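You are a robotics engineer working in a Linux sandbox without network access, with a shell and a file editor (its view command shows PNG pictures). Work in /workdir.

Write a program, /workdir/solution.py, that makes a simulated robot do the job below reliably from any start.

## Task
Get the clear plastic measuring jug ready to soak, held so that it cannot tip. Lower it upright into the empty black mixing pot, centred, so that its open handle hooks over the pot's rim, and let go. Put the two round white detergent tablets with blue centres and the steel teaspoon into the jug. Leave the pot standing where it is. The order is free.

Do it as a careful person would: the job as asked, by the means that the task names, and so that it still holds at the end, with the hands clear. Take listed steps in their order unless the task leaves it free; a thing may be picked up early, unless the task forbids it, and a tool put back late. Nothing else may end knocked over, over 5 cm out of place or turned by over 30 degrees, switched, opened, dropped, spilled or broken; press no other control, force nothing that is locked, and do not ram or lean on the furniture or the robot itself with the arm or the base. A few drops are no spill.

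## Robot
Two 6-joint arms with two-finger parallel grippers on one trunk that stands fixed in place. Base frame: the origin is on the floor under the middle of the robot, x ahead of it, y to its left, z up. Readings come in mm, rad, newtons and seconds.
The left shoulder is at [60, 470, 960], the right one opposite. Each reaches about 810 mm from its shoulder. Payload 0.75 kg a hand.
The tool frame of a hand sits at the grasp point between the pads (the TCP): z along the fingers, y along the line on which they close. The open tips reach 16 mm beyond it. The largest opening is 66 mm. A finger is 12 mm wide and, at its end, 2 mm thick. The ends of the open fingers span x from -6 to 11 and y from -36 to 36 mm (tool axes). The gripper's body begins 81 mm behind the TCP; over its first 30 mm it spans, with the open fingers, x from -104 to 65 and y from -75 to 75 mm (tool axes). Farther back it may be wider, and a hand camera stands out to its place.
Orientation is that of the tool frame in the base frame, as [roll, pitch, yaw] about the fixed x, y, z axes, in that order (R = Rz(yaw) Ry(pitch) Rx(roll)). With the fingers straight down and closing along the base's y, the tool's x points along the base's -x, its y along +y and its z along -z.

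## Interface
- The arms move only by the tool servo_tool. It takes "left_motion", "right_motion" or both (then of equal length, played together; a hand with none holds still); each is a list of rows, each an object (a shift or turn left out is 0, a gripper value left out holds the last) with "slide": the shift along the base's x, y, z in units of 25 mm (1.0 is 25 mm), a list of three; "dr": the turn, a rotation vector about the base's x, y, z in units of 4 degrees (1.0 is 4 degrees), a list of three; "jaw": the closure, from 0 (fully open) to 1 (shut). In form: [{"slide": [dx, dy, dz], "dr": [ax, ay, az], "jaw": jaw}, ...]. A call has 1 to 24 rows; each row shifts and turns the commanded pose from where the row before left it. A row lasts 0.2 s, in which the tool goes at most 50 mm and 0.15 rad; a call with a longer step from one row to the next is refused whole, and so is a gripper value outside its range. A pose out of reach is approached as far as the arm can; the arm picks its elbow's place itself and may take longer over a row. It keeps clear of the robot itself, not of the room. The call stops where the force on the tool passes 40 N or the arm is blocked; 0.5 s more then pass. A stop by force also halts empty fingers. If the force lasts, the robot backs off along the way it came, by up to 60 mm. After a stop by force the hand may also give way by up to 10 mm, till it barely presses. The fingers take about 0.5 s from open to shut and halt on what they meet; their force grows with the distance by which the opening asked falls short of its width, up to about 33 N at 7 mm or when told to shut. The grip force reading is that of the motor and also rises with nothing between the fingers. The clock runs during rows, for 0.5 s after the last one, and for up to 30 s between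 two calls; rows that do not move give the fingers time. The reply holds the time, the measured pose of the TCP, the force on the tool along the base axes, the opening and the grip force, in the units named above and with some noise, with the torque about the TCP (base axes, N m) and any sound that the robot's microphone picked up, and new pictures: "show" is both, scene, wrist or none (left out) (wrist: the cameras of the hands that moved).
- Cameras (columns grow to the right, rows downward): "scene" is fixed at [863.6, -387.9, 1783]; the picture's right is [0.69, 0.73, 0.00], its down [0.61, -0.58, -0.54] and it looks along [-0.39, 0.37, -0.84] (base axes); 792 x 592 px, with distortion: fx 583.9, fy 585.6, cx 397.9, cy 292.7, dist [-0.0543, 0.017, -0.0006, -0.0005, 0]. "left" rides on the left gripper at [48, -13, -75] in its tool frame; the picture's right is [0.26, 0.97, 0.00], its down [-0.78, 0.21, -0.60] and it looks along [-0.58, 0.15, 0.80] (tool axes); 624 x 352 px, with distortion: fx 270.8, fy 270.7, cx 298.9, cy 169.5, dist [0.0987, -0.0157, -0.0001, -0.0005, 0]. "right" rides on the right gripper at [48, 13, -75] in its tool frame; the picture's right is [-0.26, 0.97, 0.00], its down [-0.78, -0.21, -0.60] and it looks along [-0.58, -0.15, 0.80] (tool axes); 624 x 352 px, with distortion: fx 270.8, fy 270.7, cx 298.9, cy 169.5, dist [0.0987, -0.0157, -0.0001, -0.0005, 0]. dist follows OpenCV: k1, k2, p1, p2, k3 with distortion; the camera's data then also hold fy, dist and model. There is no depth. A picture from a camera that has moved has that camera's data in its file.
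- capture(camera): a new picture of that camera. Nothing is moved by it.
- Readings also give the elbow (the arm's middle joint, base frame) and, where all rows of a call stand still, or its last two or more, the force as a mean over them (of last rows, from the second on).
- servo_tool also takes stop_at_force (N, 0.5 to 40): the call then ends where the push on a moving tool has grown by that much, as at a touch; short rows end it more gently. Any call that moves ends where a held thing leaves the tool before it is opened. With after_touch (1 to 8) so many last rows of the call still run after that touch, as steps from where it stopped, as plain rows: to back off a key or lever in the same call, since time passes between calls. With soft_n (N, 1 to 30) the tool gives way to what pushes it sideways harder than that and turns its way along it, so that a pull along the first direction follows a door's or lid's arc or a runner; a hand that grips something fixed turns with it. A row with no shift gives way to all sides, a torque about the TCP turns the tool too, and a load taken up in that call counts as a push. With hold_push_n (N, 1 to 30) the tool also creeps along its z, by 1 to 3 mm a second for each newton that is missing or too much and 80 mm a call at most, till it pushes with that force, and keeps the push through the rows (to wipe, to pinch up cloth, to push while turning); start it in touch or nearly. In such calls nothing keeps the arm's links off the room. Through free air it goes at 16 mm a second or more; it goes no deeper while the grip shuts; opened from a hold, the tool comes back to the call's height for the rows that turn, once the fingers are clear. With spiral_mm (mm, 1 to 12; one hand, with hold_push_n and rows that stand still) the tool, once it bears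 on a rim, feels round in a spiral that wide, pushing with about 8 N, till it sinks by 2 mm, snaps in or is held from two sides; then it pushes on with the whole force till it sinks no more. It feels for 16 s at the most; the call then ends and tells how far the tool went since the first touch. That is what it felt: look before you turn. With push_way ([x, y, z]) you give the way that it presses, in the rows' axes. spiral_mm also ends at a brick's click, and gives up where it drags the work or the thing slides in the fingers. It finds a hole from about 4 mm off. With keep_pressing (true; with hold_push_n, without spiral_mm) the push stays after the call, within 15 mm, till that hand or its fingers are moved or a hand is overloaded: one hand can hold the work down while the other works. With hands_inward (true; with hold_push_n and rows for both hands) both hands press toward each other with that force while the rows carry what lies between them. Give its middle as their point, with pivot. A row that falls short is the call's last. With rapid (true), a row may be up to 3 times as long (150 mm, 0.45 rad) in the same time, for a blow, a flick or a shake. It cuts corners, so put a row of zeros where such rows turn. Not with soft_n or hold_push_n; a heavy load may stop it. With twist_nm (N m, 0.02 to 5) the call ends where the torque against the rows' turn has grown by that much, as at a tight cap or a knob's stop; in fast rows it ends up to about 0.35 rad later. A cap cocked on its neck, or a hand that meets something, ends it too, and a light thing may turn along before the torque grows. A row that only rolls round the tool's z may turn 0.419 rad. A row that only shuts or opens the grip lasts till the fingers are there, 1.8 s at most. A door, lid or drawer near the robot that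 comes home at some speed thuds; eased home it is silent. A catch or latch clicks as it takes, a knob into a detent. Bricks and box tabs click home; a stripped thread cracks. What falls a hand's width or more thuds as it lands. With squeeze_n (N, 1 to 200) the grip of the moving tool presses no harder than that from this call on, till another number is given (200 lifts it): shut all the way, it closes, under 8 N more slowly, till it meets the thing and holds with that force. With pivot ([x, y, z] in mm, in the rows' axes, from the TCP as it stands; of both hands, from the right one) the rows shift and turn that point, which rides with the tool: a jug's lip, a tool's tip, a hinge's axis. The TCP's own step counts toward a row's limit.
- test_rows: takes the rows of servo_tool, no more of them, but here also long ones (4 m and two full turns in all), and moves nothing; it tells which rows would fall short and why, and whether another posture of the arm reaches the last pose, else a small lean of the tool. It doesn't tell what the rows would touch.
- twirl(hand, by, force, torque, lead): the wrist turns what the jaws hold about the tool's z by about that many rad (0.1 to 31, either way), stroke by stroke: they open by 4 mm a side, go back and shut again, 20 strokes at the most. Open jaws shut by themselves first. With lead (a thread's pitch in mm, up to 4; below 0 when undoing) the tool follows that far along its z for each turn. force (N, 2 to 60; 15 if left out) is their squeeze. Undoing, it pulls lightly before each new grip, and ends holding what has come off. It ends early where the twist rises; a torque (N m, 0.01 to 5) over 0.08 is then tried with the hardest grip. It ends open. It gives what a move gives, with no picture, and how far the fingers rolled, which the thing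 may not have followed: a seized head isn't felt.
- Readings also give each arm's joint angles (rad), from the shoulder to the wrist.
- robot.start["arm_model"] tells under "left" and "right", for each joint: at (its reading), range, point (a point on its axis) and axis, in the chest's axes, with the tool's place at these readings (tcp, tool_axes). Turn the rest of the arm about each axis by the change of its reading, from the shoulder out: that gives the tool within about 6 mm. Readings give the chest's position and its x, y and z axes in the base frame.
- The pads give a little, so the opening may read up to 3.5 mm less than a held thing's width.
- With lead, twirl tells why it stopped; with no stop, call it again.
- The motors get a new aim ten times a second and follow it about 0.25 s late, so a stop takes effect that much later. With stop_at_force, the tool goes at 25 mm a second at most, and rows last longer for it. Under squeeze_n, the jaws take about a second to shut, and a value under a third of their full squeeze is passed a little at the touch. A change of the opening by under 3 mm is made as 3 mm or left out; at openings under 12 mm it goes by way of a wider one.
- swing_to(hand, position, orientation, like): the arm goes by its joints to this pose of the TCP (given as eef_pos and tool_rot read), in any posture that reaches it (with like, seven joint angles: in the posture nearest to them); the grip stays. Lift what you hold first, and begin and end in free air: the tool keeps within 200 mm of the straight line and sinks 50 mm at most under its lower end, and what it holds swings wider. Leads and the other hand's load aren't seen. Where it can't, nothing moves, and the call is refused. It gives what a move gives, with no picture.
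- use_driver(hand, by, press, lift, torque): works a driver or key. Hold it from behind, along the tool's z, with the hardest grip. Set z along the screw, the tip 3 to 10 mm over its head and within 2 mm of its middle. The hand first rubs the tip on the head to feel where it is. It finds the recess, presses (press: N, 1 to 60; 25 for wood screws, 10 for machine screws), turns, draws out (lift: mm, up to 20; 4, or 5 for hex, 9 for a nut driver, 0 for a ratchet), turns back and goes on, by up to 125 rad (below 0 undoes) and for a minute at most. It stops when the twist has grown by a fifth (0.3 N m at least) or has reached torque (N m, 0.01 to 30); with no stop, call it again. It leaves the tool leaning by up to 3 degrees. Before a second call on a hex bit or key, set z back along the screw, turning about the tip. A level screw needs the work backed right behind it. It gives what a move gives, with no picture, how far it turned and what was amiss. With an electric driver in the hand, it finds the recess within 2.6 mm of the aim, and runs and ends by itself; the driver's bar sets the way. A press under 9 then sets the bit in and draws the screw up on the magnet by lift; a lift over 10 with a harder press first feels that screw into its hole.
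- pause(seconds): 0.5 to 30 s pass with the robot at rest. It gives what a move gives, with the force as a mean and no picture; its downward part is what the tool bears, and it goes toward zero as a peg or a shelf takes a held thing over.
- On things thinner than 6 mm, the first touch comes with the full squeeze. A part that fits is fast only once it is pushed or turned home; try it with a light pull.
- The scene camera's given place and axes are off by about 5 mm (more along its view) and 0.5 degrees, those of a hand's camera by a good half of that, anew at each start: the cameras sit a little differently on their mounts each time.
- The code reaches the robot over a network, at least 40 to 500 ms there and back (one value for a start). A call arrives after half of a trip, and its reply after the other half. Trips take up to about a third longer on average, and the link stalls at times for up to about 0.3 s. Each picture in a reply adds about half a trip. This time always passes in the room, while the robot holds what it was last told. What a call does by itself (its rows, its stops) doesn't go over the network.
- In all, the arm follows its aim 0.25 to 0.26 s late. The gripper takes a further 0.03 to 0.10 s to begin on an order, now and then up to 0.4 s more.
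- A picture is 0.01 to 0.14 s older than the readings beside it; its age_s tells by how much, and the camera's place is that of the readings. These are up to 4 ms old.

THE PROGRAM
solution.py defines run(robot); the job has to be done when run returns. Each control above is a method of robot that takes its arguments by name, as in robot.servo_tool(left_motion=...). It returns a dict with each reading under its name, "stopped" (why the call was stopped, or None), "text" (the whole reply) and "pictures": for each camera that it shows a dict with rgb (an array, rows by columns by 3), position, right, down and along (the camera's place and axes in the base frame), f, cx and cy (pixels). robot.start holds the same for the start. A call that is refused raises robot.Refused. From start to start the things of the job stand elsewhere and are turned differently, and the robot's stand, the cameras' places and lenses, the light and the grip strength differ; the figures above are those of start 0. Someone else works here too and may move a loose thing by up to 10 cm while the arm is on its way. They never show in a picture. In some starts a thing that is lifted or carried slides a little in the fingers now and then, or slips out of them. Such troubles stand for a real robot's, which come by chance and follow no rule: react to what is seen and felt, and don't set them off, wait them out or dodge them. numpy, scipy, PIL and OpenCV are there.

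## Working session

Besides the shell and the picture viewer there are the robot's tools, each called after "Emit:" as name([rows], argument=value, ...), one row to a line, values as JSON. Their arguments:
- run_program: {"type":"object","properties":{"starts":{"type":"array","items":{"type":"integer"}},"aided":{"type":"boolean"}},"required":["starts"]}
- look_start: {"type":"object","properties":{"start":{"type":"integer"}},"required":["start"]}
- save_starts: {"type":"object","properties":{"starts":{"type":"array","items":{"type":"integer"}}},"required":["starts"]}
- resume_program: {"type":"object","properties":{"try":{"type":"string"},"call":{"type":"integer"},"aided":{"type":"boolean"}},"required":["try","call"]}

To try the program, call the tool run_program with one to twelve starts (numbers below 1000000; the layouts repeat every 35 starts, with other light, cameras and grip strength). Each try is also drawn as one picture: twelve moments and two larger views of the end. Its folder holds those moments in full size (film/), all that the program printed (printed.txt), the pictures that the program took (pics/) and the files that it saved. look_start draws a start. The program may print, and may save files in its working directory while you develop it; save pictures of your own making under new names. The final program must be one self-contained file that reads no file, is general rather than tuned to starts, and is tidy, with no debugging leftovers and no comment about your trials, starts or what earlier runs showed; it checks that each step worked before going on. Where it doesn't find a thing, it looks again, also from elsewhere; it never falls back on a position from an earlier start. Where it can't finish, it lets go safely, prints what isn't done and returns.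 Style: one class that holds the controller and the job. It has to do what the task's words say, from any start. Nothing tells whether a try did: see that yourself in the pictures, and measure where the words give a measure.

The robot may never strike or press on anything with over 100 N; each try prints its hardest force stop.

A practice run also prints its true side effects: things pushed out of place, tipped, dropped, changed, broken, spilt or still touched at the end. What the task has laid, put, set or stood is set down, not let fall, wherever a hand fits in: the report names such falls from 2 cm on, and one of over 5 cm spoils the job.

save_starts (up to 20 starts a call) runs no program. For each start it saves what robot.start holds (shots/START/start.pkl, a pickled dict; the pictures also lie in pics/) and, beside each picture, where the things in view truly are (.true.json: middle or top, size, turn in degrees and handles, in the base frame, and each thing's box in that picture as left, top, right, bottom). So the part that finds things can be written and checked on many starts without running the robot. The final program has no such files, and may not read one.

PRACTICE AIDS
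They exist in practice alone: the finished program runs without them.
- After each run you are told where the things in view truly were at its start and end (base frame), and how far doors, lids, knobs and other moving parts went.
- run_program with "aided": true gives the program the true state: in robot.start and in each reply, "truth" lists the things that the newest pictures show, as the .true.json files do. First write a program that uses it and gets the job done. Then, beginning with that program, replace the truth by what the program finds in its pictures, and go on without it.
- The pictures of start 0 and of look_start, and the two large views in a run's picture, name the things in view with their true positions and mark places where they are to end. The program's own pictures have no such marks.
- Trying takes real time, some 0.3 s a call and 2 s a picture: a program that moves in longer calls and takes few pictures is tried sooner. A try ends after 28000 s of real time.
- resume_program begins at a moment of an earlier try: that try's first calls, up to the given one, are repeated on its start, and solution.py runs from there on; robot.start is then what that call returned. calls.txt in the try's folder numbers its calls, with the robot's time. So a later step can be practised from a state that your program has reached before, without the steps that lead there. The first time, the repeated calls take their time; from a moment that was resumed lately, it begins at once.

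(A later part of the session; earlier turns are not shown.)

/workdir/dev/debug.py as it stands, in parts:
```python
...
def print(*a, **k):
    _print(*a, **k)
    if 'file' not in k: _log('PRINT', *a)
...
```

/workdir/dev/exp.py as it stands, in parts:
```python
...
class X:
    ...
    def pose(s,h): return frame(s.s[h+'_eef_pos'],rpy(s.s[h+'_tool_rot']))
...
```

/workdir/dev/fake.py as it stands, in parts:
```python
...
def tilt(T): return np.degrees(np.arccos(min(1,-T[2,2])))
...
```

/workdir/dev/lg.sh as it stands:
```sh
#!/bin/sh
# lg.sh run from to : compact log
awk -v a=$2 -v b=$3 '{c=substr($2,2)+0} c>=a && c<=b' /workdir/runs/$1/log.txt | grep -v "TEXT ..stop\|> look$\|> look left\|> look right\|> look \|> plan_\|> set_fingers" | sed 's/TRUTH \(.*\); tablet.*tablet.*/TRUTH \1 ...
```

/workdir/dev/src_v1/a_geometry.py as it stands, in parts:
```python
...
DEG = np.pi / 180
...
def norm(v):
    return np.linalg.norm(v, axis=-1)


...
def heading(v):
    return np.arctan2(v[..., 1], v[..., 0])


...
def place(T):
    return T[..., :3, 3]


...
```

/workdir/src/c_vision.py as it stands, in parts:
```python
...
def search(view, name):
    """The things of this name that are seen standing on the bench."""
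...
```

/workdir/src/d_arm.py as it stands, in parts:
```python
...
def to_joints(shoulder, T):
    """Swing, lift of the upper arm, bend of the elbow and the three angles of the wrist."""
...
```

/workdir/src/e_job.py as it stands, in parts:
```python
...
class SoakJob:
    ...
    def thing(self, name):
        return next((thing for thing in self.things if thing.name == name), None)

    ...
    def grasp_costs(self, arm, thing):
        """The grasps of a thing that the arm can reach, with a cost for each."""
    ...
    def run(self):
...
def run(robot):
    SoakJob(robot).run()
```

```bash
cd /workdir; cat > /tmp/t.py <<'E'
__name__='x'
exec(open('dev/fake.py').read())
class F(Fake):
    def plan_loading(s,arms,thing):
        if len(arms)==2:
          print(thing.name,place(thing.pose),'pot',place(s.thing('pot').pose),'handle',heading(s.thing('jug').pose[:3,0])/DEG)
          for arm in arms:
            g,c=s.grasp_costs(arm,thing)
            if len(c):
              q=to_joints(arm.shoulder,thing.pose@g); k=q[:,5]//2
              for kk in set(k):
                b=np.where(k==kk,c,np.inf).argmin(); print('  ',arm.side,kk,round(c[b]),q[b].round(2).tolist(),round(tilt(g[b])))
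        return super().plan_loading(arms,thing)
F(22).run()
E
OMP_NUM_THREADS=1 python3 /tmp/t.py | head -20; dev/lg.sh 018_start22 50 70 | grep "pick_up\|close_in"
```

```text
tablet [ 593. -114.  860.] pot [458. -64. 860.] handle -127.00000000000004
   right 0.0 271 [0.42, 1.19, 0.47, 0.55, 1.27, 1.88] 33
   right 1.0 1346 [0.45, 1.11, 0.62, 0.46, 1.14, 2.06] 30
   right -2.0 2981 [0.65, 1.09, 0.61, -0.18, 1.13, -2.62] 21
   right -1.0 198 [0.43, 1.21, 0.43, 0.54, 1.29, -1.24] 33
tablet [ 643. -163.  860.] pot [458. -64. 860.] handle -127.00000000000004
   right 0.0 17 [0.32, 1.1, 0.7, 0.64, 0.98, 1.97] 39
   right 1.0 10 [0.35, 1.02, 0.85, 0.59, 0.81, 2.13] 39
   right -2.0 57 [0.51, 1.09, 0.61, -0.07, 1.03, -2.96] 24
   right -1.0 4 [0.35, 1.01, 0.88, 0.67, 0.77, -1.08] 42
spoon [ 727. -272.  860.] pot [458. -64. 860.] handle -127.00000000000004
   right 0.0 10 [0.39, 1.09, 0.77, -0.59, 0.63, 1.45] 46
   right 1.0 1497 [0.37, 1.03, 1.0, -1.09, 0.33, 2.11] 57
   right -1.0 13 [0.37, 1.09, 0.74, -0.42, 0.67, -1.85] 42
   right -2.0 6 [0.32, 1.07, 0.78, -0.18, 0.58, -2.02] 41
Done: the jug stands in the pot, with both tablets and the teaspoon in it.
 91.8 c53 > pick_up right tablet [-0.0 -6.7 20.9 | 180.0 36.0 -90.0]
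 101.0 c57 > close_in right tablet [-0.0 -5.9 21.2 | -180.0 33.0 -90.0] 60 26
```

Emit:
run_program(starts=[38,41,42,44,45,48,49,50,51,52,53,54], aided=true)

```text
start 38: the program ran to its end; ended at 275 s after 158 calls; force stops 0; side effects: none; picture: runs/019_start38/film.png
truly, at the start (base frame, mm): measuring jug middle [573.0, 109.0, 932.0], turned 126.0 degrees; mixing pot middle [371.0, 6.0, 927.0], turned -72.0 degrees; detergent tablet middle [643.0, -92.0, 868.0], turned 45.0 degrees; detergent tablet middle [537.0, -182.0, 868.0], turned -122.0 degrees; teaspoon middle [721.0, -240.0, 867.0], turned -29.0 degrees
truly, at the end (base frame, mm): measuring jug middle [362.0, 22.0, 960.0], turned 126.0 degrees; mixing pot middle [372.0, 7.0, 927.0], turned -72.0 degrees; detergent tablet middle [396.0, -4.0, 901.0], turned 59.0 degrees; detergent tablet middle [348.0, 12.0, 899.0], turned 31.0 degrees; teaspoon middle [346.0, 32.0, 973.0], turned -68.0 degrees
truly, parts that move: front right carcass screw slides from -1 (shut) to 23 (open) mm: 0 at the start, 0 to 0 on the way, 0 at the end; back right carcass screw slides from -1 (shut) to 23 (open) mm: 0 at the start, 0 to 0 on the way, 0 at the end; vice jaw slides from -2 (shut) to 55 (open) mm: -2 at the start, -2 to -2 on the way, -2 at the end; vice handle turns from 0 (shut) to 4900 (open) degrees: 0 at the start, 0 to 0 on the way, 0 at the end; sealant gun rod slides from -1 (shut) to 70 (open) mm: -0 at the start, -0 to -0 on the way, -0 at the end
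Trouble: the spoon is not where it was
Done: the jug stands in the pot, with both tablets and the teaspoon in it.

start 41: the program ran to its end; ended at 268 s after 163 calls; force stops 0; side effects: none; picture: runs/019_start41/film.png
truly, at the start (base frame, mm): measuring jug middle [526.0, 196.0, 932.0], turned 85.0 degrees; mixing pot middle [369.0, 61.0, 927.0], turned -125.0 degrees; detergent tablet middle [643.0, -92.0, 868.0], turned 45.0 degrees; detergent tablet middle [546.0, -137.0, 868.0], turned -58.0 degrees; teaspoon middle [674.0, -267.0, 867.0], turned -43.0 degrees
truly, at the end (base frame, mm): measuring jug middle [371.0, 79.0, 952.0], turned 82.0 degrees; mixing pot middle [369.0, 61.0, 927.0], turned -125.0 degrees; teaspoon middle [366.0, 99.0, 965.0], turned -128.0 degrees
truly, parts that move: front right carcass screw slides from -1 (shut) to 23 (open) mm: 0 at the start, 0 to 0 on the way, 0 at the end; vice jaw slides from -2 (shut) to 55 (open) mm: -2 at the start, -2 to -2 on the way, -2 at the end; back right carcass screw slides from -1 (shut) to 23 (open) mm: 0 at the start, 0 to 0 on the way, 0 at the end; vice handle turns from 0 (shut) to 4900 (open) degrees: 0 at the start, 0 to 0 on the way, 0 at the end; sealant gun rod slides from -1 (shut) to 70 (open) mm: -0 at the start, -0 to -0 on the way, -0 at the end
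Trouble: stopped in row 5 (right hand): the held thing left the tool; the commanded pose is now the measured one
Done: the jug stands in the pot, with both tablets and the teaspoon in it.

start 42: the program ran to its end; ended at 268 s after 154 calls; force stops 0; side effects: none; picture: runs/019_start42/film.png
truly, at the start (base frame, mm): measuring jug middle [501.0, 196.0, 932.0], turned 71.0 degrees; mixing pot middle [417.0, -42.0, 927.0], turned -127.0 degrees; detergent tablet middle [643.0, -92.0, 868.0], turned 45.0 degrees; detergent tablet middle [531.0, -153.0, 868.0], turned 127.0 degrees; teaspoon middle [713.0, -238.0, 867.0], turned -148.0 degrees
truly, at the end (base frame, mm): measuring jug middle [433.0, -31.0, 962.0], turned 65.0 degrees; mixing pot middle [424.0, -47.0, 927.0], turned -129.0 degrees; detergent tablet middle [422.0, -65.0, 903.0], turned 15.0 degrees; teaspoon middle [429.0, -44.0, 945.0], turned 22.0 degrees
truly, parts that move: front right carcass screw slides from -1 (shut) to 23 (open) mm: 0 at the start, 0 to 0 on the way, 0 at the end; vice jaw slides from -2 (shut) to 55 (open) mm: -2 at the start, -2 to -2 on the way, -2 at the end; vice handle turns from 0 (shut) to 4900 (open) degrees: 0 at the start, 0 to 0 on the way, 0 at the end; back right carcass screw slides from -1 (shut) to 23 (open) mm: 0 at the start, 0 to 0 on the way, 0 at the end; sealant gun rod slides from -1 (shut) to 70 (open) mm: -0 at the start, -0 to -0 on the way, -0 at the end
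Done: the jug stands in the pot, with both tablets and the teaspoon in it.

start 44: the program ran to its end; ended at 324 s after 176 calls; force stops 0; side effects: none; picture: runs/019_start44/film.png
truly, at the start (base frame, mm): measuring jug middle [570.0, 145.0, 932.0], turned 179.0 degrees; mixing pot middle [393.0, -16.0, 927.0], turned -21.0 degrees; detergent tablet middle [643.0, -92.0, 868.0], turned 45.0 degrees; detergent tablet middle [540.0, -75.0, 868.0], turned -156.0 degrees; teaspoon middle [578.0, -216.0, 867.0], turned -125.0 degrees
truly, at the end (base frame, mm): measuring jug middle [378.0, -11.0, 952.0], turned 159.0 degrees; mixing pot middle [394.0, -16.0, 927.0], turned -21.0 degrees; detergent tablet middle [406.0, -8.0, 908.0], turned 93.0 degrees; detergent tablet middle [399.0, -13.0, 892.0], turned 44.0 degrees; teaspoon middle [396.0, -21.0, 936.0], turned 16.0 degrees
truly, parts that move: front right carcass screw slides from -1 (shut) to 23 (open) mm: 0 at the start, 0 to 0 on the way, 0 at the end; back right carcass screw slides from -1 (shut) to 23 (open) mm: 0 at the start, 0 to 0 on the way, 0 at the end; vice jaw slides from -2 (shut) to 55 (open) mm: -2 at the start, -2 to -2 on the way, -2 at the end; vice handle turns from 0 (shut) to 4900 (open) degrees: 0 at the start, 0 to 0 on the way, 0 at the end; sealant gun rod slides from -1 (shut) to 70 (open) mm: -0 at the start, -0 to -0 on the way, -0 at the end
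Trouble: stopped in row 5 (right hand): the held thing left the tool; the commanded pose is now the measured one
Done: the jug stands in the pot, with both tablets and the teaspoon in it.

start 45: the program ran to its end; ended at 440 s after 255 calls; force stops 0; side effects: none; picture: runs/019_start45/film.png
truly, at the start (base frame, mm): measuring jug middle [535.0, 217.0, 932.0], turned 90.0 degrees; mixing pot middle [478.0, -17.0, 927.0], turned 52.0 degrees; detergent tablet middle [643.0, -92.0, 868.0], turned 45.0 degrees; detergent tablet middle [551.0, -238.0, 868.0], turned 114.0 degrees; teaspoon middle [696.0, -220.0, 867.0], turned 162.0 degrees
truly, at the end (base frame, mm): measuring jug middle [495.0, -16.0, 960.0], turned 84.0 degrees; mixing pot middle [491.0, -33.0, 927.0], turned 51.0 degrees; detergent tablet middle [471.0, -23.0, 899.0], turned 119.0 degrees; teaspoon middle [493.0, -28.0, 943.0], turned 67.0 degrees
truly, parts that move: front right carcass screw slides from -1 (shut) to 23 (open) mm: 0 at the start, 0 to 0 on the way, 0 at the end; vice jaw slides from -2 (shut) to 55 (open) mm: -2 at the start, -2 to -2 on the way, -2 at the end; back right carcass screw slides from -1 (shut) to 23 (open) mm: 0 at the start, 0 to 0 on the way, 0 at the end; vice handle turns from 0 (shut) to 4900 (open) degrees: 0 at the start, 0 to 0 on the way, 0 at the end; sealant gun rod slides from -1 (shut) to 70 (open) mm: -0 at the start, -0 to -0 on the way, -0 at the end
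Trouble: the spoon is not where it was
Trouble: stopped in row 7 (right hand): the held thing left the tool; the commanded pose is now the measured one
Trouble: the spoon is not where it was
Done: the jug stands in the pot, with both tablets and the teaspoon in it.

start 48: the program ran to its end; ended at 259 s after 137 calls; force stops 0; side effects: none; picture: runs/019_start48/film.png
truly, at the start (base frame, mm): measuring jug middle [504.0, 127.0, 932.0], turned 17.0 degrees; mixing pot middle [373.0, -67.0, 927.0], turned -147.0 degrees; detergent tablet middle [643.0, -163.0, 868.0], turned 45.0 degrees; detergent tablet middle [488.0, -170.0, 868.0], turned 99.0 degrees; teaspoon middle [598.0, -274.0, 867.0], turned 84.0 degrees
truly, at the end (base frame, mm): measuring jug middle [388.0, -55.0, 952.0], turned 35.0 degrees; mixing pot middle [374.0, -66.0, 927.0], turned -146.0 degrees; teaspoon middle [391.0, -53.0, 960.0], turned -136.0 degrees
truly, parts that move: front right carcass screw slides from -1 (shut) to 23 (open) mm: 0 at the start, 0 to 0 on the way, 0 at the end; vice jaw slides from -2 (shut) to 55 (open) mm: -2 at the start, -2 to -2 on the way, -2 at the end; back right carcass screw slides from -1 (shut) to 23 (open) mm: 0 at the start, 0 to 0 on the way, 0 at the end; vice handle turns from 0 (shut) to 4900 (open) degrees: 0 at the start, 0 to 0 on the way, 0 at the end
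Done: the jug stands in the pot, with both tablets and the teaspoon in it.

start 49: the program ran to its end; ended at 295 s after 155 calls; force stops 0; side effects: none; picture: runs/019_start49/film.png
truly, at the start (base frame, mm): measuring jug middle [561.0, 80.0, 932.0], turned -141.0 degrees; mixing pot middle [350.0, 19.0, 927.0], turned 42.0 degrees; detergent tablet middle [643.0, -92.0, 868.0], turned 45.0 degrees; detergent tablet middle [460.0, -72.0, 868.0], turned 37.0 degrees; teaspoon middle [614.0, -272.0, 867.0], turned -76.0 degrees
truly, at the end (base frame, mm): measuring jug middle [337.0, 6.0, 952.0], turned -140.0 degrees; mixing pot middle [350.0, 18.0, 927.0], turned 41.0 degrees; detergent tablet middle [328.0, 10.0, 891.0], turned 160.0 degrees; teaspoon middle [359.0, 13.0, 933.0], turned 55.0 degrees
truly, parts that move: front right carcass screw slides from -1 (shut) to 23 (open) mm: 0 at the start, 0 to 0 on the way, 0 at the end; back right carcass screw slides from -1 (shut) to 23 (open) mm: 0 at the start, 0 to 0 on the way, 0 at the end; vice jaw slides from -2 (shut) to 55 (open) mm: -2 at the start, -2 to -2 on the way, -2 at the end; sealant gun rod slides from -1 (shut) to 70 (open) mm: -0 at the start, -0 to -0 on the way, -0 at the end; vice handle turns from 0 (shut) to 4900 (open) degrees: 0 at the start, 0 to 0 on the way, 0 at the end
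Done: the jug stands in the pot, with both tablets and the teaspoon in it.

start 50: the program ran to its end; ended at 287 s after 144 calls; force stops 0; side effects: none; picture: runs/019_start50/film.png
truly, at the start (base frame, mm): measuring jug middle [597.0, 145.0, 932.0], turned 48.0 degrees; mixing pot middle [443.0, -11.0, 927.0], turned -39.0 degrees; detergent tablet middle [643.0, -92.0, 868.0], turned 45.0 degrees; detergent tablet middle [528.0, -135.0, 868.0], turned -157.0 degrees; teaspoon middle [574.0, -259.0, 867.0], turned 127.0 degrees
truly, at the end (base frame, mm): measuring jug middle [456.0, 2.0, 961.0], turned 54.0 degrees; mixing pot middle [445.0, -11.0, 927.0], turned -40.0 degrees; teaspoon middle [441.0, -5.0, 944.0], turned 65.0 degrees
truly, parts that move: front right carcass screw slides from -1 (shut) to 23 (open) mm: 0 at the start, 0 to 0 on the way, 0 at the end; vice jaw slides from -2 (shut) to 55 (open) mm: -2 at the start, -2 to -2 on the way, -2 at the end; vice handle turns from 0 (shut) to 4900 (open) degrees: 0 at the start, 0 to 0 on the way, 0 at the end; back right carcass screw slides from -1 (shut) to 23 (open) mm: 0 at the start, 0 to 0 on the way, 0 at the end; sealant gun rod slides from -1 (shut) to 70 (open) mm: -0 at the start, -0 to -0 on the way, -0 at the end
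Done: the jug stands in the pot, with both tablets and the teaspoon in it.

start 51: the program ran to its end; ended at 289 s after 143 calls; force stops 0; side effects: none; picture: runs/019_start51/film.png
truly, at the start (base frame, mm): measuring jug middle [571.0, 129.0, 932.0], turned -60.0 degrees; mixing pot middle [323.0, 62.0, 927.0], turned -31.0 degrees; detergent tablet middle [608.0, -57.0, 868.0], turned 45.0 degrees; detergent tablet middle [486.0, -115.0, 868.0], turned 82.0 degrees; teaspoon middle [646.0, -165.0, 867.0], turned 102.0 degrees; vice handle middle [497.0, -507.0, 777.0], turned to 0.0 degrees (shut 0.0, open 4900.0); vice jaw middle [582.0, -422.0, 813.0], slid to -2.0 (shut -2.0, open 55.0)
truly, at the end (base frame, mm): measuring jug middle [332.0, 47.0, 952.0], turned -58.0 degrees; mixing pot middle [324.0, 63.0, 927.0], turned -31.0 degrees; teaspoon middle [333.0, 65.0, 940.0], turned -108.0 degrees; vice handle middle [497.0, -507.0, 777.0], turned to 0.0 degrees (shut 0.0, open 4900.0)
truly, parts that move: vice handle turns from 0 (shut) to 4900 (open) degrees: 0 at the start, 0 to 0 on the way, 0 at the end; vice jaw slides from -2 (shut) to 55 (open) mm: -2 at the start, -2 to -2 on the way, -2 at the end; front right carcass screw slides from -1 (shut) to 23 (open) mm: 0 at the start, 0 to 0 on the way, 0 at the end; back right carcass screw slides from -1 (shut) to 23 (open) mm: 0 at the start, 0 to 0 on the way, 0 at the end; sealant gun rod slides from -1 (shut) to 70 (open) mm: -0 at the start, -0 to -0 on the way, -0 at the end; sealant gun trigger slides from 0 (shut) to 20 (open) mm: -0 at the start, -0 to -0 on the way, -0 at the end
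Done: the jug stands in the pot, with both tablets and the teaspoon in it.

start 52: the program ran to its end; ended at 277 s after 147 calls; force stops 0; side effects: none; picture: runs/019_start52/film.png
truly, at the start (base frame, mm): measuring jug middle [512.0, 212.0, 932.0], turned -117.0 degrees; mixing pot middle [387.0, 0.0, 927.0], turned -126.0 degrees; detergent tablet middle [643.0, -92.0, 868.0], turned 45.0 degrees; detergent tablet middle [513.0, -72.0, 868.0], turned 137.0 degrees; teaspoon middle [701.0, -254.0, 867.0], turned 58.0 degrees
truly, at the end (base frame, mm): measuring jug middle [381.0, -17.0, 962.0], turned -118.0 degrees; mixing pot middle [388.0, 0.0, 927.0], turned -126.0 degrees; detergent tablet middle [366.0, 9.0, 900.0], turned -20.0 degrees; detergent tablet middle [382.0, -30.0, 901.0], turned -24.0 degrees; teaspoon middle [365.0, 9.0, 957.0], turned -12.0 degrees
truly, parts that move: front right carcass screw slides from -1 (shut) to 23 (open) mm: 0 at the start, 0 to 0 on the way, 0 at the end; vice jaw slides from -2 (shut) to 55 (open) mm: -2 at the start, -2 to -2 on the way, -2 at the end; back right carcass screw slides from -1 (shut) to 23 (open) mm: 0 at the start, 0 to 0 on the way, 0 at the end; sealant gun rod slides from -1 (shut) to 70 (open) mm: -0 at the start, -0 to -0 on the way, -0 at the end; vice handle turns from 0 (shut) to 4900 (open) degrees: 0 at the start, 0 to 0 on the way, 0 at the end
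Done: the jug stands in the pot, with both tablets and the teaspoon in it.

start 53: the program ran to its end; ended at 307 s after 160 calls; force stops 0; side effects: none; picture: runs/019_start53/film.png
truly, at the start (base frame, mm): measuring jug middle [541.0, 74.0, 932.0], turned 21.0 degrees; mixing pot middle [403.0, -85.0, 927.0], turned -121.0 degrees; detergent tablet middle [643.0, -233.0, 868.0], turned 45.0 degrees; detergent tablet middle [607.0, -370.0, 868.0], turned -57.0 degrees; teaspoon middle [707.0, -284.0, 867.0], turned -123.0 degrees
truly, at the end (base frame, mm): measuring jug middle [420.0, -79.0, 952.0], turned 34.0 degrees; mixing pot middle [405.0, -88.0, 927.0], turned -121.0 degrees; detergent tablet middle [422.0, -119.0, 905.0], turned -170.0 degrees; teaspoon middle [411.0, -85.0, 934.0], turned -13.0 degrees
truly, parts that move: front right carcass screw slides from -1 (shut) to 23 (open) mm: 0 at the start, 0 to 0 on the way, 0 at the end; back right carcass screw slides from -1 (shut) to 23 (open) mm: 0 at the start, 0 to 0 on the way, 0 at the end; vice jaw slides from -2 (shut) to 55 (open) mm: -2 at the start, -2 to -2 on the way, -2 at the end; vice handle turns from 0 (shut) to 4900 (open) degrees: 0 at the start, 0 to 0 on the way, 0 at the end; sealant gun rod slides from -1 (shut) to 70 (open) mm: -0 at the start, -0 to -0 on the way, -0 at the end; sealant gun trigger slides from 0 (shut) to 20 (open) mm: -0 at the start, -0 to -0 on the way, -0 at the end
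Done: the jug stands in the pot, with both tablets and the teaspoon in it.

start 54: the program ran to its end; ended at 374 s after 171 calls; force stops 0; side effects: none; picture: runs/019_start54/film.png
truly, at the start (base frame, mm): measuring jug middle [566.0, 136.0, 932.0], turned -61.0 degrees; mixing pot middle [426.0, -36.0, 927.0], turned -132.0 degrees; detergent tablet middle [643.0, -92.0, 868.0], turned 45.0 degrees; detergent tablet middle [549.0, -85.0, 868.0], turned -150.0 degrees; teaspoon middle [626.0, -246.0, 867.0], turned -68.0 degrees
truly, at the end (base frame, mm): measuring jug middle [426.0, -57.0, 963.0], turned -92.0 degrees; mixing pot middle [426.0, -39.0, 927.0], turned -132.0 degrees; detergent tablet middle [422.0, -57.0, 902.0], turned 47.0 degrees; detergent tablet middle [439.0, -18.0, 903.0], turned -142.0 degrees; teaspoon middle [428.0, -43.0, 946.0], turned 3.0 degrees
truly, parts that move: front right carcass screw slides from -1 (shut) to 23 (open) mm: 0 at the start, 0 to 0 on the way, 0 at the end; back right carcass screw slides from -1 (shut) to 23 (open) mm: 0 at the start, 0 to 0 on the way, 0 at the end; vice jaw slides from -2 (shut) to 55 (open) mm: -2 at the start, -2 to -2 on the way, -2 at the end; vice handle turns from 0 (shut) to 4900 (open) degrees: 0 at the start, 0 to 0 on the way, 0 at the end; sealant gun rod slides from -1 (shut) to 70 (open) mm: -0 at the start, -0 to -0 on the way, -0 at the end
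Trouble: the tablet is not where it was
Trouble: no hand can take the tablet to the jug
Trouble: no hand can take the tablet to the jug
Done: the jug stands in the pot, with both tablets and the teaspoon in it.
```

```bash
cd /workdir; cat > dev/sum.py <<'E'
"""per-run digest: pot/jug truth changes, sights at the seat, troubles"""
import sys,re,glob,numpy as np
def nums(s): return [float(x) for x in re.findall(r'-?\d+\.?\d*',s)]
for run in sorted(glob.glob(f'/workdir/runs/{sys.argv[1]}*')):
    out=[]; last=None; ctx=''; felt=0; p0=None; J=None
    for l in open(run+'/log.txt'):
        c=l.split()[1]
        m=re.search(r'TRUTH.*?jug \[(.*?)\] yaw (\S+) \{.tilt.: (\d+)\}',l)
        if m: J=(nums(m.group(1)),m.group(3))
        m=re.search(r'TRUTH.*?pot \[(.*?)\]',l)
        if m:
            p=np.array(nums(m.group(1)))
            if p0 is None: p0=last=p
            if np.linalg.norm(p-last)>2.5: out.append(f'{c} POT{(p-p0)[:2].astype(int).tolist()}'); last=p
        m=re.search(r'> (pick_up \w+ \w+|seat_jug|put_in_jug)',l)
        if m: ctx=m.group(1).split()[-1]
        if '> feel_down' in l and ctx=='seat_jug': felt=2
        m=re.search(r'=> jug in pot (\[.*\])',l)
        if m and felt:
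            v=nums(m.group(1)); out.append(f'{c} {"held" if felt==2 else "free"} h{v[2]:.0f} t{np.hypot(v[3],v[4]):.1f}'+(f'/{J[0][2]-932.5:.0f},{J[1]}' if J else '')); felt-=1
        m=re.search(r'width (\S+) grip (\S+)',l)
        if m and float(m.group(2))>5 and ctx=='seat_jug': out.append(f'w{m.group(1)}')
        m=re.search(r'PRINT (Trouble|Not done): (.*)',l)
        if m: out.append(f'{c} [{ctx}] '+re.sub(r'stopped in row \d+ |; the comm.*','',m.group(2)))
    print(run.split('_start')[-1],'; '.join(out), f'END t{J[1]}' if J else '')
E
python3 dev/sum.py 019
```

```text
38 w4.0; c52 held h30 t2.4/30,3; c56 free h31 t3.6/30,3; c117 [spoon] the spoon is not where it was END t2
41 w3.4; c43 held h32 t0.1/30,1; c47 free h22 t0.1/20,1; c66 [tablet] (right hand): the held thing left the tool END t2
42 w6.9; c53 POT[3, -2]; c53 held h35 t3.9/32,5; c57 POT[7, -6]; c58 free h34 t1.4/32,1 END t2
44 w3.1; c51 held h29 t0.6/28,1; c55 free h29 t0.9/28,1; c75 [put_in_jug] (right hand): the held thing left the tool END t3
45 w8.1; c47 POT[1, -4]; c52 POT[0, -9]; c69 POT[4, -12]; c70 held h31 t3.6/30,4; c77 POT[13, -17]; c78 free h30 t3.6/28,4; c147 [spoon] the spoon is not where it was; c183 [put_in_jug] (right hand): the held thing left the tool; c199 [spoon] the spoon is not where it was END t3
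48 w4.0; c46 held h28 t0.9/28,0; c50 free h22 t0.4/20,1 END t2
49 w2.3; c56 held h28 t1.7/26,2; c60 free h28 t2.0/26,2 END t2
50 w3.7; c53 held h32 t1.5/32,2; c57 free h32 t2.2/30,2 END t3
51 w3.4; c46 held h28 t1.0/26,1; c50 free h27 t1.9/26,2 END t2
52 w4.3; c48 held h34 t1.7/30,2; c52 free h33 t3.0/30,2 END t2
53 w6.5; c61 POT[1, -3]; c62 held h31 t2.0/28,2; c66 free h30 t2.2/28,3 END t3
54 w7.0; c40 POT[0, -3]; c41 held h32 t0.4/32,0; c45 free h32 t0.6/32,0; c57 [tablet] the tablet is not where it was; c66 [tablet] no hand can take the tablet to the jug; c75 [tablet] no hand can take the tablet to the jug END t1
```

```bash
cd /workdir; cat > dev/lg.sh <<'E'
#!/bin/sh
# lg.sh run from to [width] [truth pattern]: compact log; truth lines keep only things matching the pattern
awk -v a=$2 -v b=$3 '{c=substr($2,2)+0} c>=a && c<=b' /workdir/runs/$1/log.txt | grep -v "TEXT ..stop\|> look$\|> look left\|> look right\|> look \|> plan_\|> set_fingers" | python3 -c "
import sys,re
pat=sys.argv[1]; last=None
for l in sys.stdin:
    l=re.sub(r' +',' ',l.rstrip()); l=re.sub(r'lag \[[^]]*\]','',l)
    if 'TRUTH' in l:
        h,t=l.split('TRUTH '); t='; '.join(x for x in t.split('; ') if re.search(pat,x)); t=re.sub(r\"\{'tilt': (\d+)\}\",r't\1',t)
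        if t==last: continue
        last=t; l=h+'TRUTH '+t
    print(l[:int(sys.argv[2])])
" "${5:-jug|pot}" ${4:-170}
E
dev/lg.sh 019_start41 58 70 150 tablet; echo; dev/lg.sh 019_start44 66 80 150 tablet | grep -v "track o[89]"; echo;  dev/lg.sh 019_start45 165 188 150 spoon| grep -v "track o[89]"
```

```text
 93.0 c58 TRUTH tablet [643. -92. 868.] yaw 45.0 t0; tablet [ 546. -137. 868.] yaw -58.0 t0
 93.0 c58 track tablet d058 q=0.84 [542.2 -134.4 864.4 | 1.0 -0.0 0.0] moved [ 0.6 2.6 -0.6] [ 0.5 -0.2 0. ]
 93.0 c58 > glide right [535.0 -137.9 911.8 | 179.1 15.3 -160.2] 12 2.5
 95.2 c59 at [-0.1 0.4 -1.9] [-0.1 0.1 0. ]  F [-17. -12.6 -0.5] w 66.0
 95.2 c60 track tablet d060 q=0.83 [542.3 -135.1 863.2 | 1.2 -0.0 0.0] moved [ 0.1 -0.7 -1.2] [ 0.2 -0. 0. ]
 96.8 c61 width 66.0 grip 0.1
 96.8 c61 > glide right [541.4 -135.9 885.5 | 178.8 15.4 -160.3] 6 2.5
 100.3 c64 at [-0.6 -0.2 1.6] [-0.5 0.3 -0.1]  F [-4.5 -4.1 -6.9] w 66.0
 100.3 c64 > grip right tablet [-0.9 -0.3 22.3 | -180.0 15.0 -160.0]
 102.1 c65 width 38.4 grip 16.7
 102.1 c65 > rise right 35
 102.1 c66 STOPPED stopped in row 5 (right hand): the held thing left the tool; the commanded pose is now the measured one
 104.3 c66 PRINT Trouble: stopped in row 5 (right hand): the held thing left the tool; the commanded pose is now the measured one
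 104.3 c66 > make_safe
 104.3 c66 > let_go right
 105.5 c67 width 14.9 grip 0.0
 105.5 c67 > rise right 70
 107.6 c68 > travel right [300.1 -470.0 1159.8 | 180.0 0.0 180.0]
 111.4 c69 at [-1.8 3.5 13.7] [ 0.7 -1.7 0.3]  F [11.4 1.5 8.4] w 14.9
 111.4 c69 > survey {}
 111.4 c70 TRUTH tablet [643. -92. 868.] yaw 45.0 t0; tablet [ 545. -134. 868.] yaw -59.0 t0
 111.4 c70 track o106 d070 q=0.72 [381.8 62.5 881.7 | -0.1 0.2 82.1] moved [ 0.4 0.5 -0.4] [-0.1 0. -0. ]
 111.4 c70 pot [381.2 58.2 859.7 | 0.0 0.0 -0.0]
 111.4 c70 jug [381.3 62.1 882.1 | -0.1 0.1 82.1]
 111.4 c70 tablet [558.1 -134.5 860.2 | 0.0 0.0 0.0]
 111.4 c70 tablet [655.6 -92.0 860.2 | 0.0 0.0 0.0]
 111.4 c70 spoon [686.3 -267.7 859.8 | 0.0 0.0 -43.1]
 111.4 c70 seat [0.2 3.9 22.5 | -0.1 0.1 82.1]
 111.4 c70 > look_into_jug right
 111.4 c70 > go_and_look right 200 [298.3 -466.5 1173.5 | 179.3 1.7 -179.7]

 115.3 c66 TRUTH tablet [643. -92. 868.] yaw 45.0 t0; tablet [540. -75. 868.] yaw -156.0 t0
 115.3 c66 track tablet d066 q=0.83 [539.0 -78.0 861.8 | 0.5 0.1 0.0] moved [ 0. -0.3 -0.6] [-0. 0. -0.]
 115.3 c66 > glide right [535.0 -101.9 902.4 | -179.8 -30.5 79.9] 12 2.5
 118.8 c68 at [-0.6 0.9 0.2] [ 0.2 0. -0. ]  F [-19.6 -11.9 -0.4] w 66.1
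 118.8 c69 track tablet d069 q=0.84 [539.7 -77.5 861.2 | 0.5 0.1 0.0] moved [ 0.7 0.5 -0.7] [-0.1 0. -0. ]
 120.6 c70 width 66.1 grip 0.2
 120.6 c70 > glide right [537.8 -88.3 879.3 | -179.8 -30.4 79.9] 6 2.5
 122.7 c71 at [-0.2 -0.6 -0.4] [ 0.3 -0.2 -0. ]  F [-15.8 -11.6 2.3] w 66.1
 122.7 c71 > grip right tablet [-1.9 -10.7 18.2 | 180.0 -30.0 80.0]
 124.6 c72 width 38.1 grip 16.1
 124.6 c72 > rise right 35
 126.3 c73 > put_in_jug right
 126.3 c73 > look_at_load right
 126.3 c74 TRUTH tablet [643. -92. 868.] yaw 45.0 t0; tablet [540. -76. 894.] yaw -157.0 t1
 126.3 c74 track tablet d074 q=0.82 [539.9 -78.5 886.8 | -2.0 1.5 -0.1] moved [ 0.4 -0.2 -0.3] [-2. 0.9 0. ]
 126.3 c74 > travel right [400.2 -13.0 1094.0 | -180.0 36.0 -156.1]
 126.3 c75 STOPPED stopped in row 5 (right hand): the held thing left the tool; the commanded pose is now the measured one
 130.7 c75 PRINT Trouble: stopped in row 5 (right hand): the held thing left the tool; the commanded pose is now the measured one
 130.7 c75 > make_safe
 130.7 c75 > let_go right
 132.0 c76 width 15.1 grip 0.0
 132.0 c76 > rise right 70
 134.2 c77 > travel right [299.9 -470.0 1160.0 | 180.0 0.0 180.0]
 138.5 c78 at [-3.6 -0.3 12.7] [1.1 0.8 0.9]  F [12.5 0.5 9.9] w 15.1
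 138.5 c78 > survey {}
 138.5 c79 TRUTH tablet [643. -92. 868.] yaw 45.0 t0; tablet [540. -86. 868.] yaw -149.0 t0
 138.5 c79 track o106 d079 q=0.72 [397.4 -13.5 887.3 | -0.7 0.6 153.2] moved [ 0.1 0.4 -0.4] [ 0.2 0.1 -0.6]
 138.5 c79 pot [399.1 -16.8 858.9 | 0.0 0.0 -0.0]
 138.5 c79 jug [397.2 -13.9 887.7 | -0.5 0.8 153.8]
 138.5 c79 tablet [545.8 -85.9 860.3 | 0.0 0.0 -0.0]
 138.5 c79 tablet [648.3 -91.8 860.2 | 0.0 0.0 -0.0]
 138.5 c79 spoon [581.1 -216.7 859.5 | 0.0 0.0 -124.1]
 138.5 c79 seat [-1.8 2.9 28.8 | -0.5 0.8 153.8]
 138.5 c79 > look_into_jug right
 138.5 c79 > go_and_look right 200 [296.3 -470.3 1172.7 | 178.9 -0.8 -179.1]
 147.4 c80 width 66.1 grip 0.0
 147.4 c80 > travel right [385.8 -39.8 1136.7 | 157.2 -33.8 135.7]

 295.4 c167 at [ 1.4 0.2 -0.3] [ 0.1 -0.4 0.2]  F [-13.2 -6.4 2.3] w 25.9
 295.4 c167 > feel_down right [683.6 -210.7 876.4 | -162.3 -35.1 -25.6] 5 -10 6
 300.6 c173 at [1.9 0.3 3.8] [ 0. -0.6 0. ]  F [-9.3 -4.7 6.1] w 26.2
 301.9 c174 width 13.2 grip 0.2
 301.9 c174 > feel_down right [683.6 -210.7 876.4 | -162.3 -35.1 -25.6] 5 -10 6
 306.4 c179 at [2.3 1.3 2.1] [ 0.2 -0.9 0.1]  F [-15.1 -8.5 4.6] w 13.2
 306.4 c179 > grip right spoon [12.8 1.0 15.0 | -161.9 -33.6 169.7]
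 307.6 c180 width 2.4 grip 28.4
 307.6 c180 > rise right 35
 309.3 c181 > put_in_jug right
 309.3 c181 > look_at_load right
 309.3 c182 TRUTH teaspoon [ 697. -219. 893.] yaw 170.0 t73
 309.3 c182 track spoon d182 q=0.35 [699.0 -212.2 886.8 | 0.9 0.6 162.5] moved [-0.4 -0.7 -0.3] [ 0.1 0.7 -1.8]
 309.3 c182 > travel right [484.1 -51.7 1144.2 | -180.0 48.0 -119.6]
 309.3 c183 STOPPED stopped in row 7 (right hand): the held thing left the tool; the commanded pose is now the measured one
 313.0 c183 PRINT Trouble: stopped in row 7 (right hand): the held thing left the tool; the commanded pose is now the measured one
 313.0 c183 > make_safe
 313.0 c183 > let_go right
 314.2 c184 width 15.1 grip 0.0
 314.2 c184 > rise right 70
 316.5 c185 > travel right [300.0 -470.1 1160.1 | 180.0 0.0 180.0]
 323.1 c187 at [-2.9 -2.1 13.8] [-1.3 1.3 -0.4]  F [12.8 1.7 11.2] w 15.1
 323.1 c187 > survey {}
 323.1 c188 TRUTH teaspoon [ 738. -266. 867.] yaw 151.0 t13
 323.1 c188 track o106 d188 q=0.73 [502.2 -30.0 887.8 | -3.4 1.2 83.6] moved [ 0.7 1.3 -1.4] [-0.1 0. -0.7]
 323.1 c188 pot [495.4 -32.8 858.7 | 0.0 0.0 0.0]
 323.1 c188 jug [501.6 -31.3 889.2 | -3.4 1.1 84.4]
 323.1 c188 spoon [738.8 -260.6 860.1 | 0.0 0.0 149.6]
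 323.1 c188 seat [6.2 1.5 30.5 | -3.4 1.1 84.4]
 323.1 c188 > look_into_jug right
 323.1 c188 > go_and_look right 200 [297.1 -472.2 1173.9 | -178.7 -1.3 179.6]
```

```bash
cd /workdir; dev/lg.sh 019_start45 8 78 140 | grep -v "track \|> jug_from\|TEXT"
```

```text
 17.9 c8 TRUTH jug [535. 217. 932.] yaw 90.0 t0; pot [478. -17. 927.] yaw 52.0 t0
 17.9 c8 > glide left [472.9 211.6 1016.3 | -175.4 -54.3 -81.6] 12 2.5
 20.5 c9 at [-2.2 -0.7 0. ] [0.4 0.4 0.1]  F [-13.5 5.3 -1. ] w 65.9
 22.6 c11 width 40.0 grip 0.1
 22.6 c11 > glide left [479.3 188.2 999.3 | -176.8 -54.2 -80.7] 6 2
 25.5 c13 at [-0.4 -0.2 -1.6] [-0.1 0.3 0.2]  F [-13.3 4.5 -1.3] w 40.0
 25.5 c13 > grip left jug [-16.0 54.7 137.3 | -174.0 -53.9 -172.6]
 26.8 c14 width 8.1 grip 28.2
 33.6 c16 > post_watcher right pot
 34.8 c17 width 65.9 grip 0.0
 34.8 c17 > travel right [516.8 -211.0 1098.5 | -162.6 27.3 -53.2]
 39.7 c18 at [-4.2 4.5 -8.2] [-1.4 2.4 0.3]  F [-26.7 -9.7 -11.2] w 65.9
 39.7 c18 > lower_jug left
 39.7 c19 TRUTH jug [ 478. -10. 1082.] yaw 88.0 t3; pot [478. -17. 927.] yaw 52.0 t0
 39.7 c20 => jug in pot [-0.2 -11.0 150.1 | -1.4 2.5 88.0]
 39.7 c20 > glide left [428.5 -23.2 1162.1 | -178.9 -49.2 -79.3] 7 2
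 46.3 c24 at [ 1.5 -0.3 -5.9] [ 0.3 0.1 -0.2]  F [ 19.4 -19.1 11. ] w 6.8
 46.3 c25 TRUTH jug [ 481. 1. 1088.] yaw 87.0 t1; pot [478. -17. 927.] yaw 52.0 t0
 46.3 c26 => jug in pot [1.6 4.6 155.7 | 0.1 -0.4 87.0]
 46.3 c26 > glide left [428.6 -23.1 1144.6 | -179.1 -49.3 -79.4] 7 2
 53.0 c30 at [ 0. -0.3 0.6] [-0. 0.1 0.3]  F [ 17.4 -16.2 4.7] w 6.5
 53.0 c31 TRUTH jug [ 480. 1. 1078.] yaw 88.0 t1; pot [478. -17. 927.] yaw 52.0 t0
 53.0 c32 TRUTH jug [ 479. 1. 1078.] yaw 88.0 t1; pot [478. -17. 927.] yaw 52.0 t0
 53.0 c32 => jug in pot [0.1 3.1 145.2 | 0.1 0.2 87.6]
 53.0 c32 > glide left [428.3 -23.1 1107.7 | -179.0 -49.2 -79.1] 7 2
 57.6 c33 at [-1.6 -0. -1.1] [-0.1 0.1 -0.3]  F [ 21.5 -21.4 6.4] w 6.5
 57.6 c34 TRUTH jug [ 478. 1. 1038.] yaw 87.0 t1; pot [478. -17. 927.] yaw 52.0 t0
 57.6 c35 TRUTH jug [ 478. 1. 1039.] yaw 87.0 t1; pot [478. -17. 927.] yaw 52.0 t0
 57.6 c35 => jug in pot [-1.1 1.3 103.7 | -0.0 0.2 88.3]
 57.6 c35 > glide left [427.9 -21.0 1074.8 | -179.0 -49.0 -79.3] 7 2
 63.9 c38 at [ 0.6 1.7 -0.4] [ 0.1 -0.4 0.2]  F [ 3.9 -4. 5.8] w 6.5
 63.9 c39 TRUTH jug [ 481. 6. 1006.] yaw 88.0 t1; pot [479. -16. 927.] yaw 52.0 t0
 63.9 c40 TRUTH jug [ 480. 6. 1006.] yaw 88.0 t1; pot [479. -16. 927.] yaw 52.0 t0
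 63.9 c40 => jug in pot [2.3 10.0 73.9 | -0.5 -0.9 87.3]
 63.9 c40 > glide left [427.9 -23.2 1073.4 | -179.6 -49.7 -78.8] 7 2
 69.3 c43 at [-0.4 -0.3 -1.1] [-0. 0.3 -0. ]  F [-16.8 13.9 -7.2] w 6.5
 69.3 c44 TRUTH jug [ 479. 1. 1003.] yaw 87.0 t2; pot [479. -16. 927.] yaw 52.0 t0
 69.3 c45 => jug in pot [0.3 10.5 84.2 | 0.8 1.6 86.0]
 69.3 c45 > glide left [425.3 -33.7 1058.7 | -178.1 -48.4 -79.9] 7 2
 73.3 c46 at [1.1 1.4 0.7] [ 0.3 -0.2 -0. ]  F [-13.1 15.4 -4.3] w 6.5
 73.3 c47 TRUTH jug [479. -6. 992.] yaw 87.0 t1; pot [479. -21. 927.] yaw 52.0 t0
 73.3 c48 => jug in pot [1.9 10.2 70.0 | -0.4 -0.7 86.0]
 73.3 c48 > glide left [425.7 -36.8 1062.0 | -178.6 -48.8 -79.5] 7 2
 78.7 c51 at [-0.8 -0.9 -0.4] [ 0.3 -0.2 -0.3]  F [-15.6 17.4 -8.4] w 6.5
 78.7 c52 TRUTH jug [477. -12. 994.] yaw 87.0 t1; pot [478. -26. 927.] yaw 52.0 t0
 78.7 c53 TRUTH jug [478. -12. 994.] yaw 87.0 t1; pot [478. -27. 927.] yaw 52.0 t0
 78.7 c53 => jug in pot [-1.3 1.6 62.7 | -0.1 -0.7 87.3]
 78.7 c53 > glide left [426.7 -33.5 1043.3 | -178.6 -49.2 -79.8] 7 2
 85.5 c57 at [-0.6 0. -4.3] [0.3 0.4 0. ]  F [ 1.5 -1.2 -5.6] w 6.5
 85.5 c58 TRUTH jug [478. -8. 970.] yaw 87.0 t1; pot [478. -28. 927.] yaw 53.0 t0
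 85.5 c59 TRUTH jug [478. -9. 971.] yaw 87.0 t1; pot [478. -28. 927.] yaw 53.0 t0
 85.5 c59 => jug in pot [-0.9 5.1 38.9 | 0.2 -0.1 87.3]
 85.5 c59 > glide left [426.7 -34.3 1037.0 | -178.9 -49.0 -79.6] 7 2
 89.9 c61 at [ 0.4 -0.2 -1. ] [-0. 0.1 0.2]  F [-0.1 -1.1 4.4] w 6.5
 89.9 c61 > feel_down left [426.7 -34.3 1037.0 | -178.9 -49.0 -79.6] -3 -14.0 2.5
 96.2 c68 at [ 0.6 -0.4 -10.5] [-0.3 -0.3 0. ]  F [-9.5 9.4 -1.5] w 6.2
 96.2 c69 TRUTH jug [486. -11. 962.] yaw 86.0 t4; pot [482. -29. 928.] yaw 52.0 t0
 96.2 c70 TRUTH jug [486. -11. 962.] yaw 86.0 t4; pot [482. -30. 928.] yaw 52.0 t0
 96.2 c70 => jug in pot [6.7 1.8 31.2 | -3.6 0.6 86.1]
 96.2 c70 > glide left [436.0 -36.7 1028.8 | 176.4 -47.8 -76.1] 5 2
 103.4 c74 at [ 0.3 -0.4 -1.9] [-0.3 0.2 0.3]  F [ 14.9 -15.3 5.5] w 6.2
 103.4 c74 > let_go left
 105.3 c75 width 21.1 grip 0.0
 105.3 c75 > rise left 50
 107.2 c77 TRUTH jug [495. -16. 961.] yaw 84.0 t4; pot [491. -34. 927.] yaw 51.0 t0
 107.2 c78 => jug in pot [6.2 1.5 30.5 | -3.4 1.1 84.4]
 107.2 c78 > survey {}
 107.2 c78 > travel left [300.2 469.9 1160.1 | 180.0 0.0 180.0]
```

```bash
cd /workdir; cat > dev/crop.py <<'E'
"""crop.py out ncol size files...: crops round the green overlay"""
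import sys,cv2,numpy as np
out=[]; n=int(sys.argv[2]); S=int(sys.argv[3])
for f in sys.argv[4:]:
    im=cv2.imread(f); g=(im[...,1]>200)&(im[...,0]<70)&(im[...,2]<70); y,x=np.nonzero(g)
    h=int(max(np.ptp(x),np.ptp(y))/2)+25; x,y=(x.min()+x.max())//2,(y.min()+y.max())//2
    p=np.pad(im,((800,800),(800,800),(0,0))); c=cv2.resize(p[y+800-h:y+800+h,x+800-h:x+800+h],(S,S),interpolation=cv2.INTER_CUBIC)
    cv2.putText(c,f.split('/')[-2][-7:]+' '+f.split('/')[-1][:4],(4,14),0,.5,(0,255,255)); out.append(c)
while len(out)%n: out.append(0*out[0])
cv2.imwrite(sys.argv[1],np.vstack([np.hstack(out[i:i+n]) for i in range(0,len(out),n)]))
E
r=runs/019_start45; python3 dev/crop.py /tmp/a.jpg 2 640 $r/d044.jpg $r/d045.jpg $r/d047.jpg $r/d048.jpg; dev/lg.sh 019_start45 39 53 140 | grep "track "
```

```text
 63.9 c39 track pot d039 q=0.68 [481.4 -19.5 852.7 | -0.1 -0.0 0.0] moved [ 0.6 0.5 -1.1] [-0. -0. -0.]
 63.9 c40 track pot d040 q=0.67 [481.4 -25.5 844.0 | -2.8 -1.7 0.0] moved [0.7 1.5 0.1] [0. 0. 0.]
 63.9 c40 track o106 d039 q=0.59 [2.3 10.0 73.9 | -0.5 -0.9 87.3] moved [0.6 4. 1.9] [ 0.8 -0.2 -1.2]
 63.9 c40 track o106 d039 q=0.63 [3.0 14.2 83.7 | -0.2 0.7 86.5] moved [ 1.3 8.2 11.7] [-0.8 0.3 -2. ]
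 69.3 c44 track pot d044 q=0.68 [481.4 -19.7 852.5 | -0.2 -0.0 0.0] moved [-0.1 -0.1 -0.2] [-0. -0. 0.]
 69.3 c45 track pot d045 q=0.65 [481.0 -25.9 843.9 | -2.9 -1.7 0.0] moved [-0.3 -0.3 -0.1] [-0.1 0. -0. ]
 69.3 c45 track o106 d044 q=0.59 [-0.3 4.9 71.0 | 0.2 -0.5 87.5] moved [0.5 1.3 0.3] [ 0.5 -0.1 0.2]
 69.3 c45 track o106 d044 q=0.64 [0.3 10.5 84.2 | 0.8 1.6 86.0] moved [ 1.1 7. 13.5] [-1.5 0.7 -1.3]
 73.3 c47 track pot d047 q=0.69 [481.6 -23.3 854.2 | -0.2 -0.1 0.0] moved [ 0.3 -3.6 1.7] [-0. -0. -0.]
 73.3 c48 track pot d048 q=0.66 [480.7 -30.3 844.0 | -2.8 -1.7 0.0] moved [-0.3 -4.4 0. ] [0.1 0. 0. ]
 73.3 c48 track o106 d047 q=0.59 [1.9 10.2 70.0 | -0.4 -0.7 86.0] moved [ 0.1 4.1 -3. ] [ 0.4 -0.3 -0. ]
 73.3 c48 track o106 d047 q=0.60 [2.2 11.2 70.0 | -0.5 -1.0 85.9] moved [ 0.4 5.1 -2.9] [ 0.7 -0.4 -0.2]
 78.7 c52 track pot d052 q=0.68 [481.8 -27.8 855.8 | -0.2 -0.1 0.0] moved [ 0.2 -4.5 1.6] [-0. -0. -0.]
 78.7 c53 track pot d053 q=0.65 [480.5 -35.5 844.3 | -2.7 -1.7 0.0] moved [-0.3 -5.3 0.4] [ 0.1 -0. 0. ]
 78.7 c53 track o106 d052 q=0.60 [-1.3 1.6 62.7 | -0.1 -0.7 87.3] moved [-1.4 -2. -9.2] [0.4 0.1 1.6]
 78.7 c53 track o106 d052 q=0.61 [-1.3 0.4 62.1 | -0.3 -0.4 87.3] moved [-1.4 -3.2 -9.8] [ 0.1 -0.1 1.6]
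```

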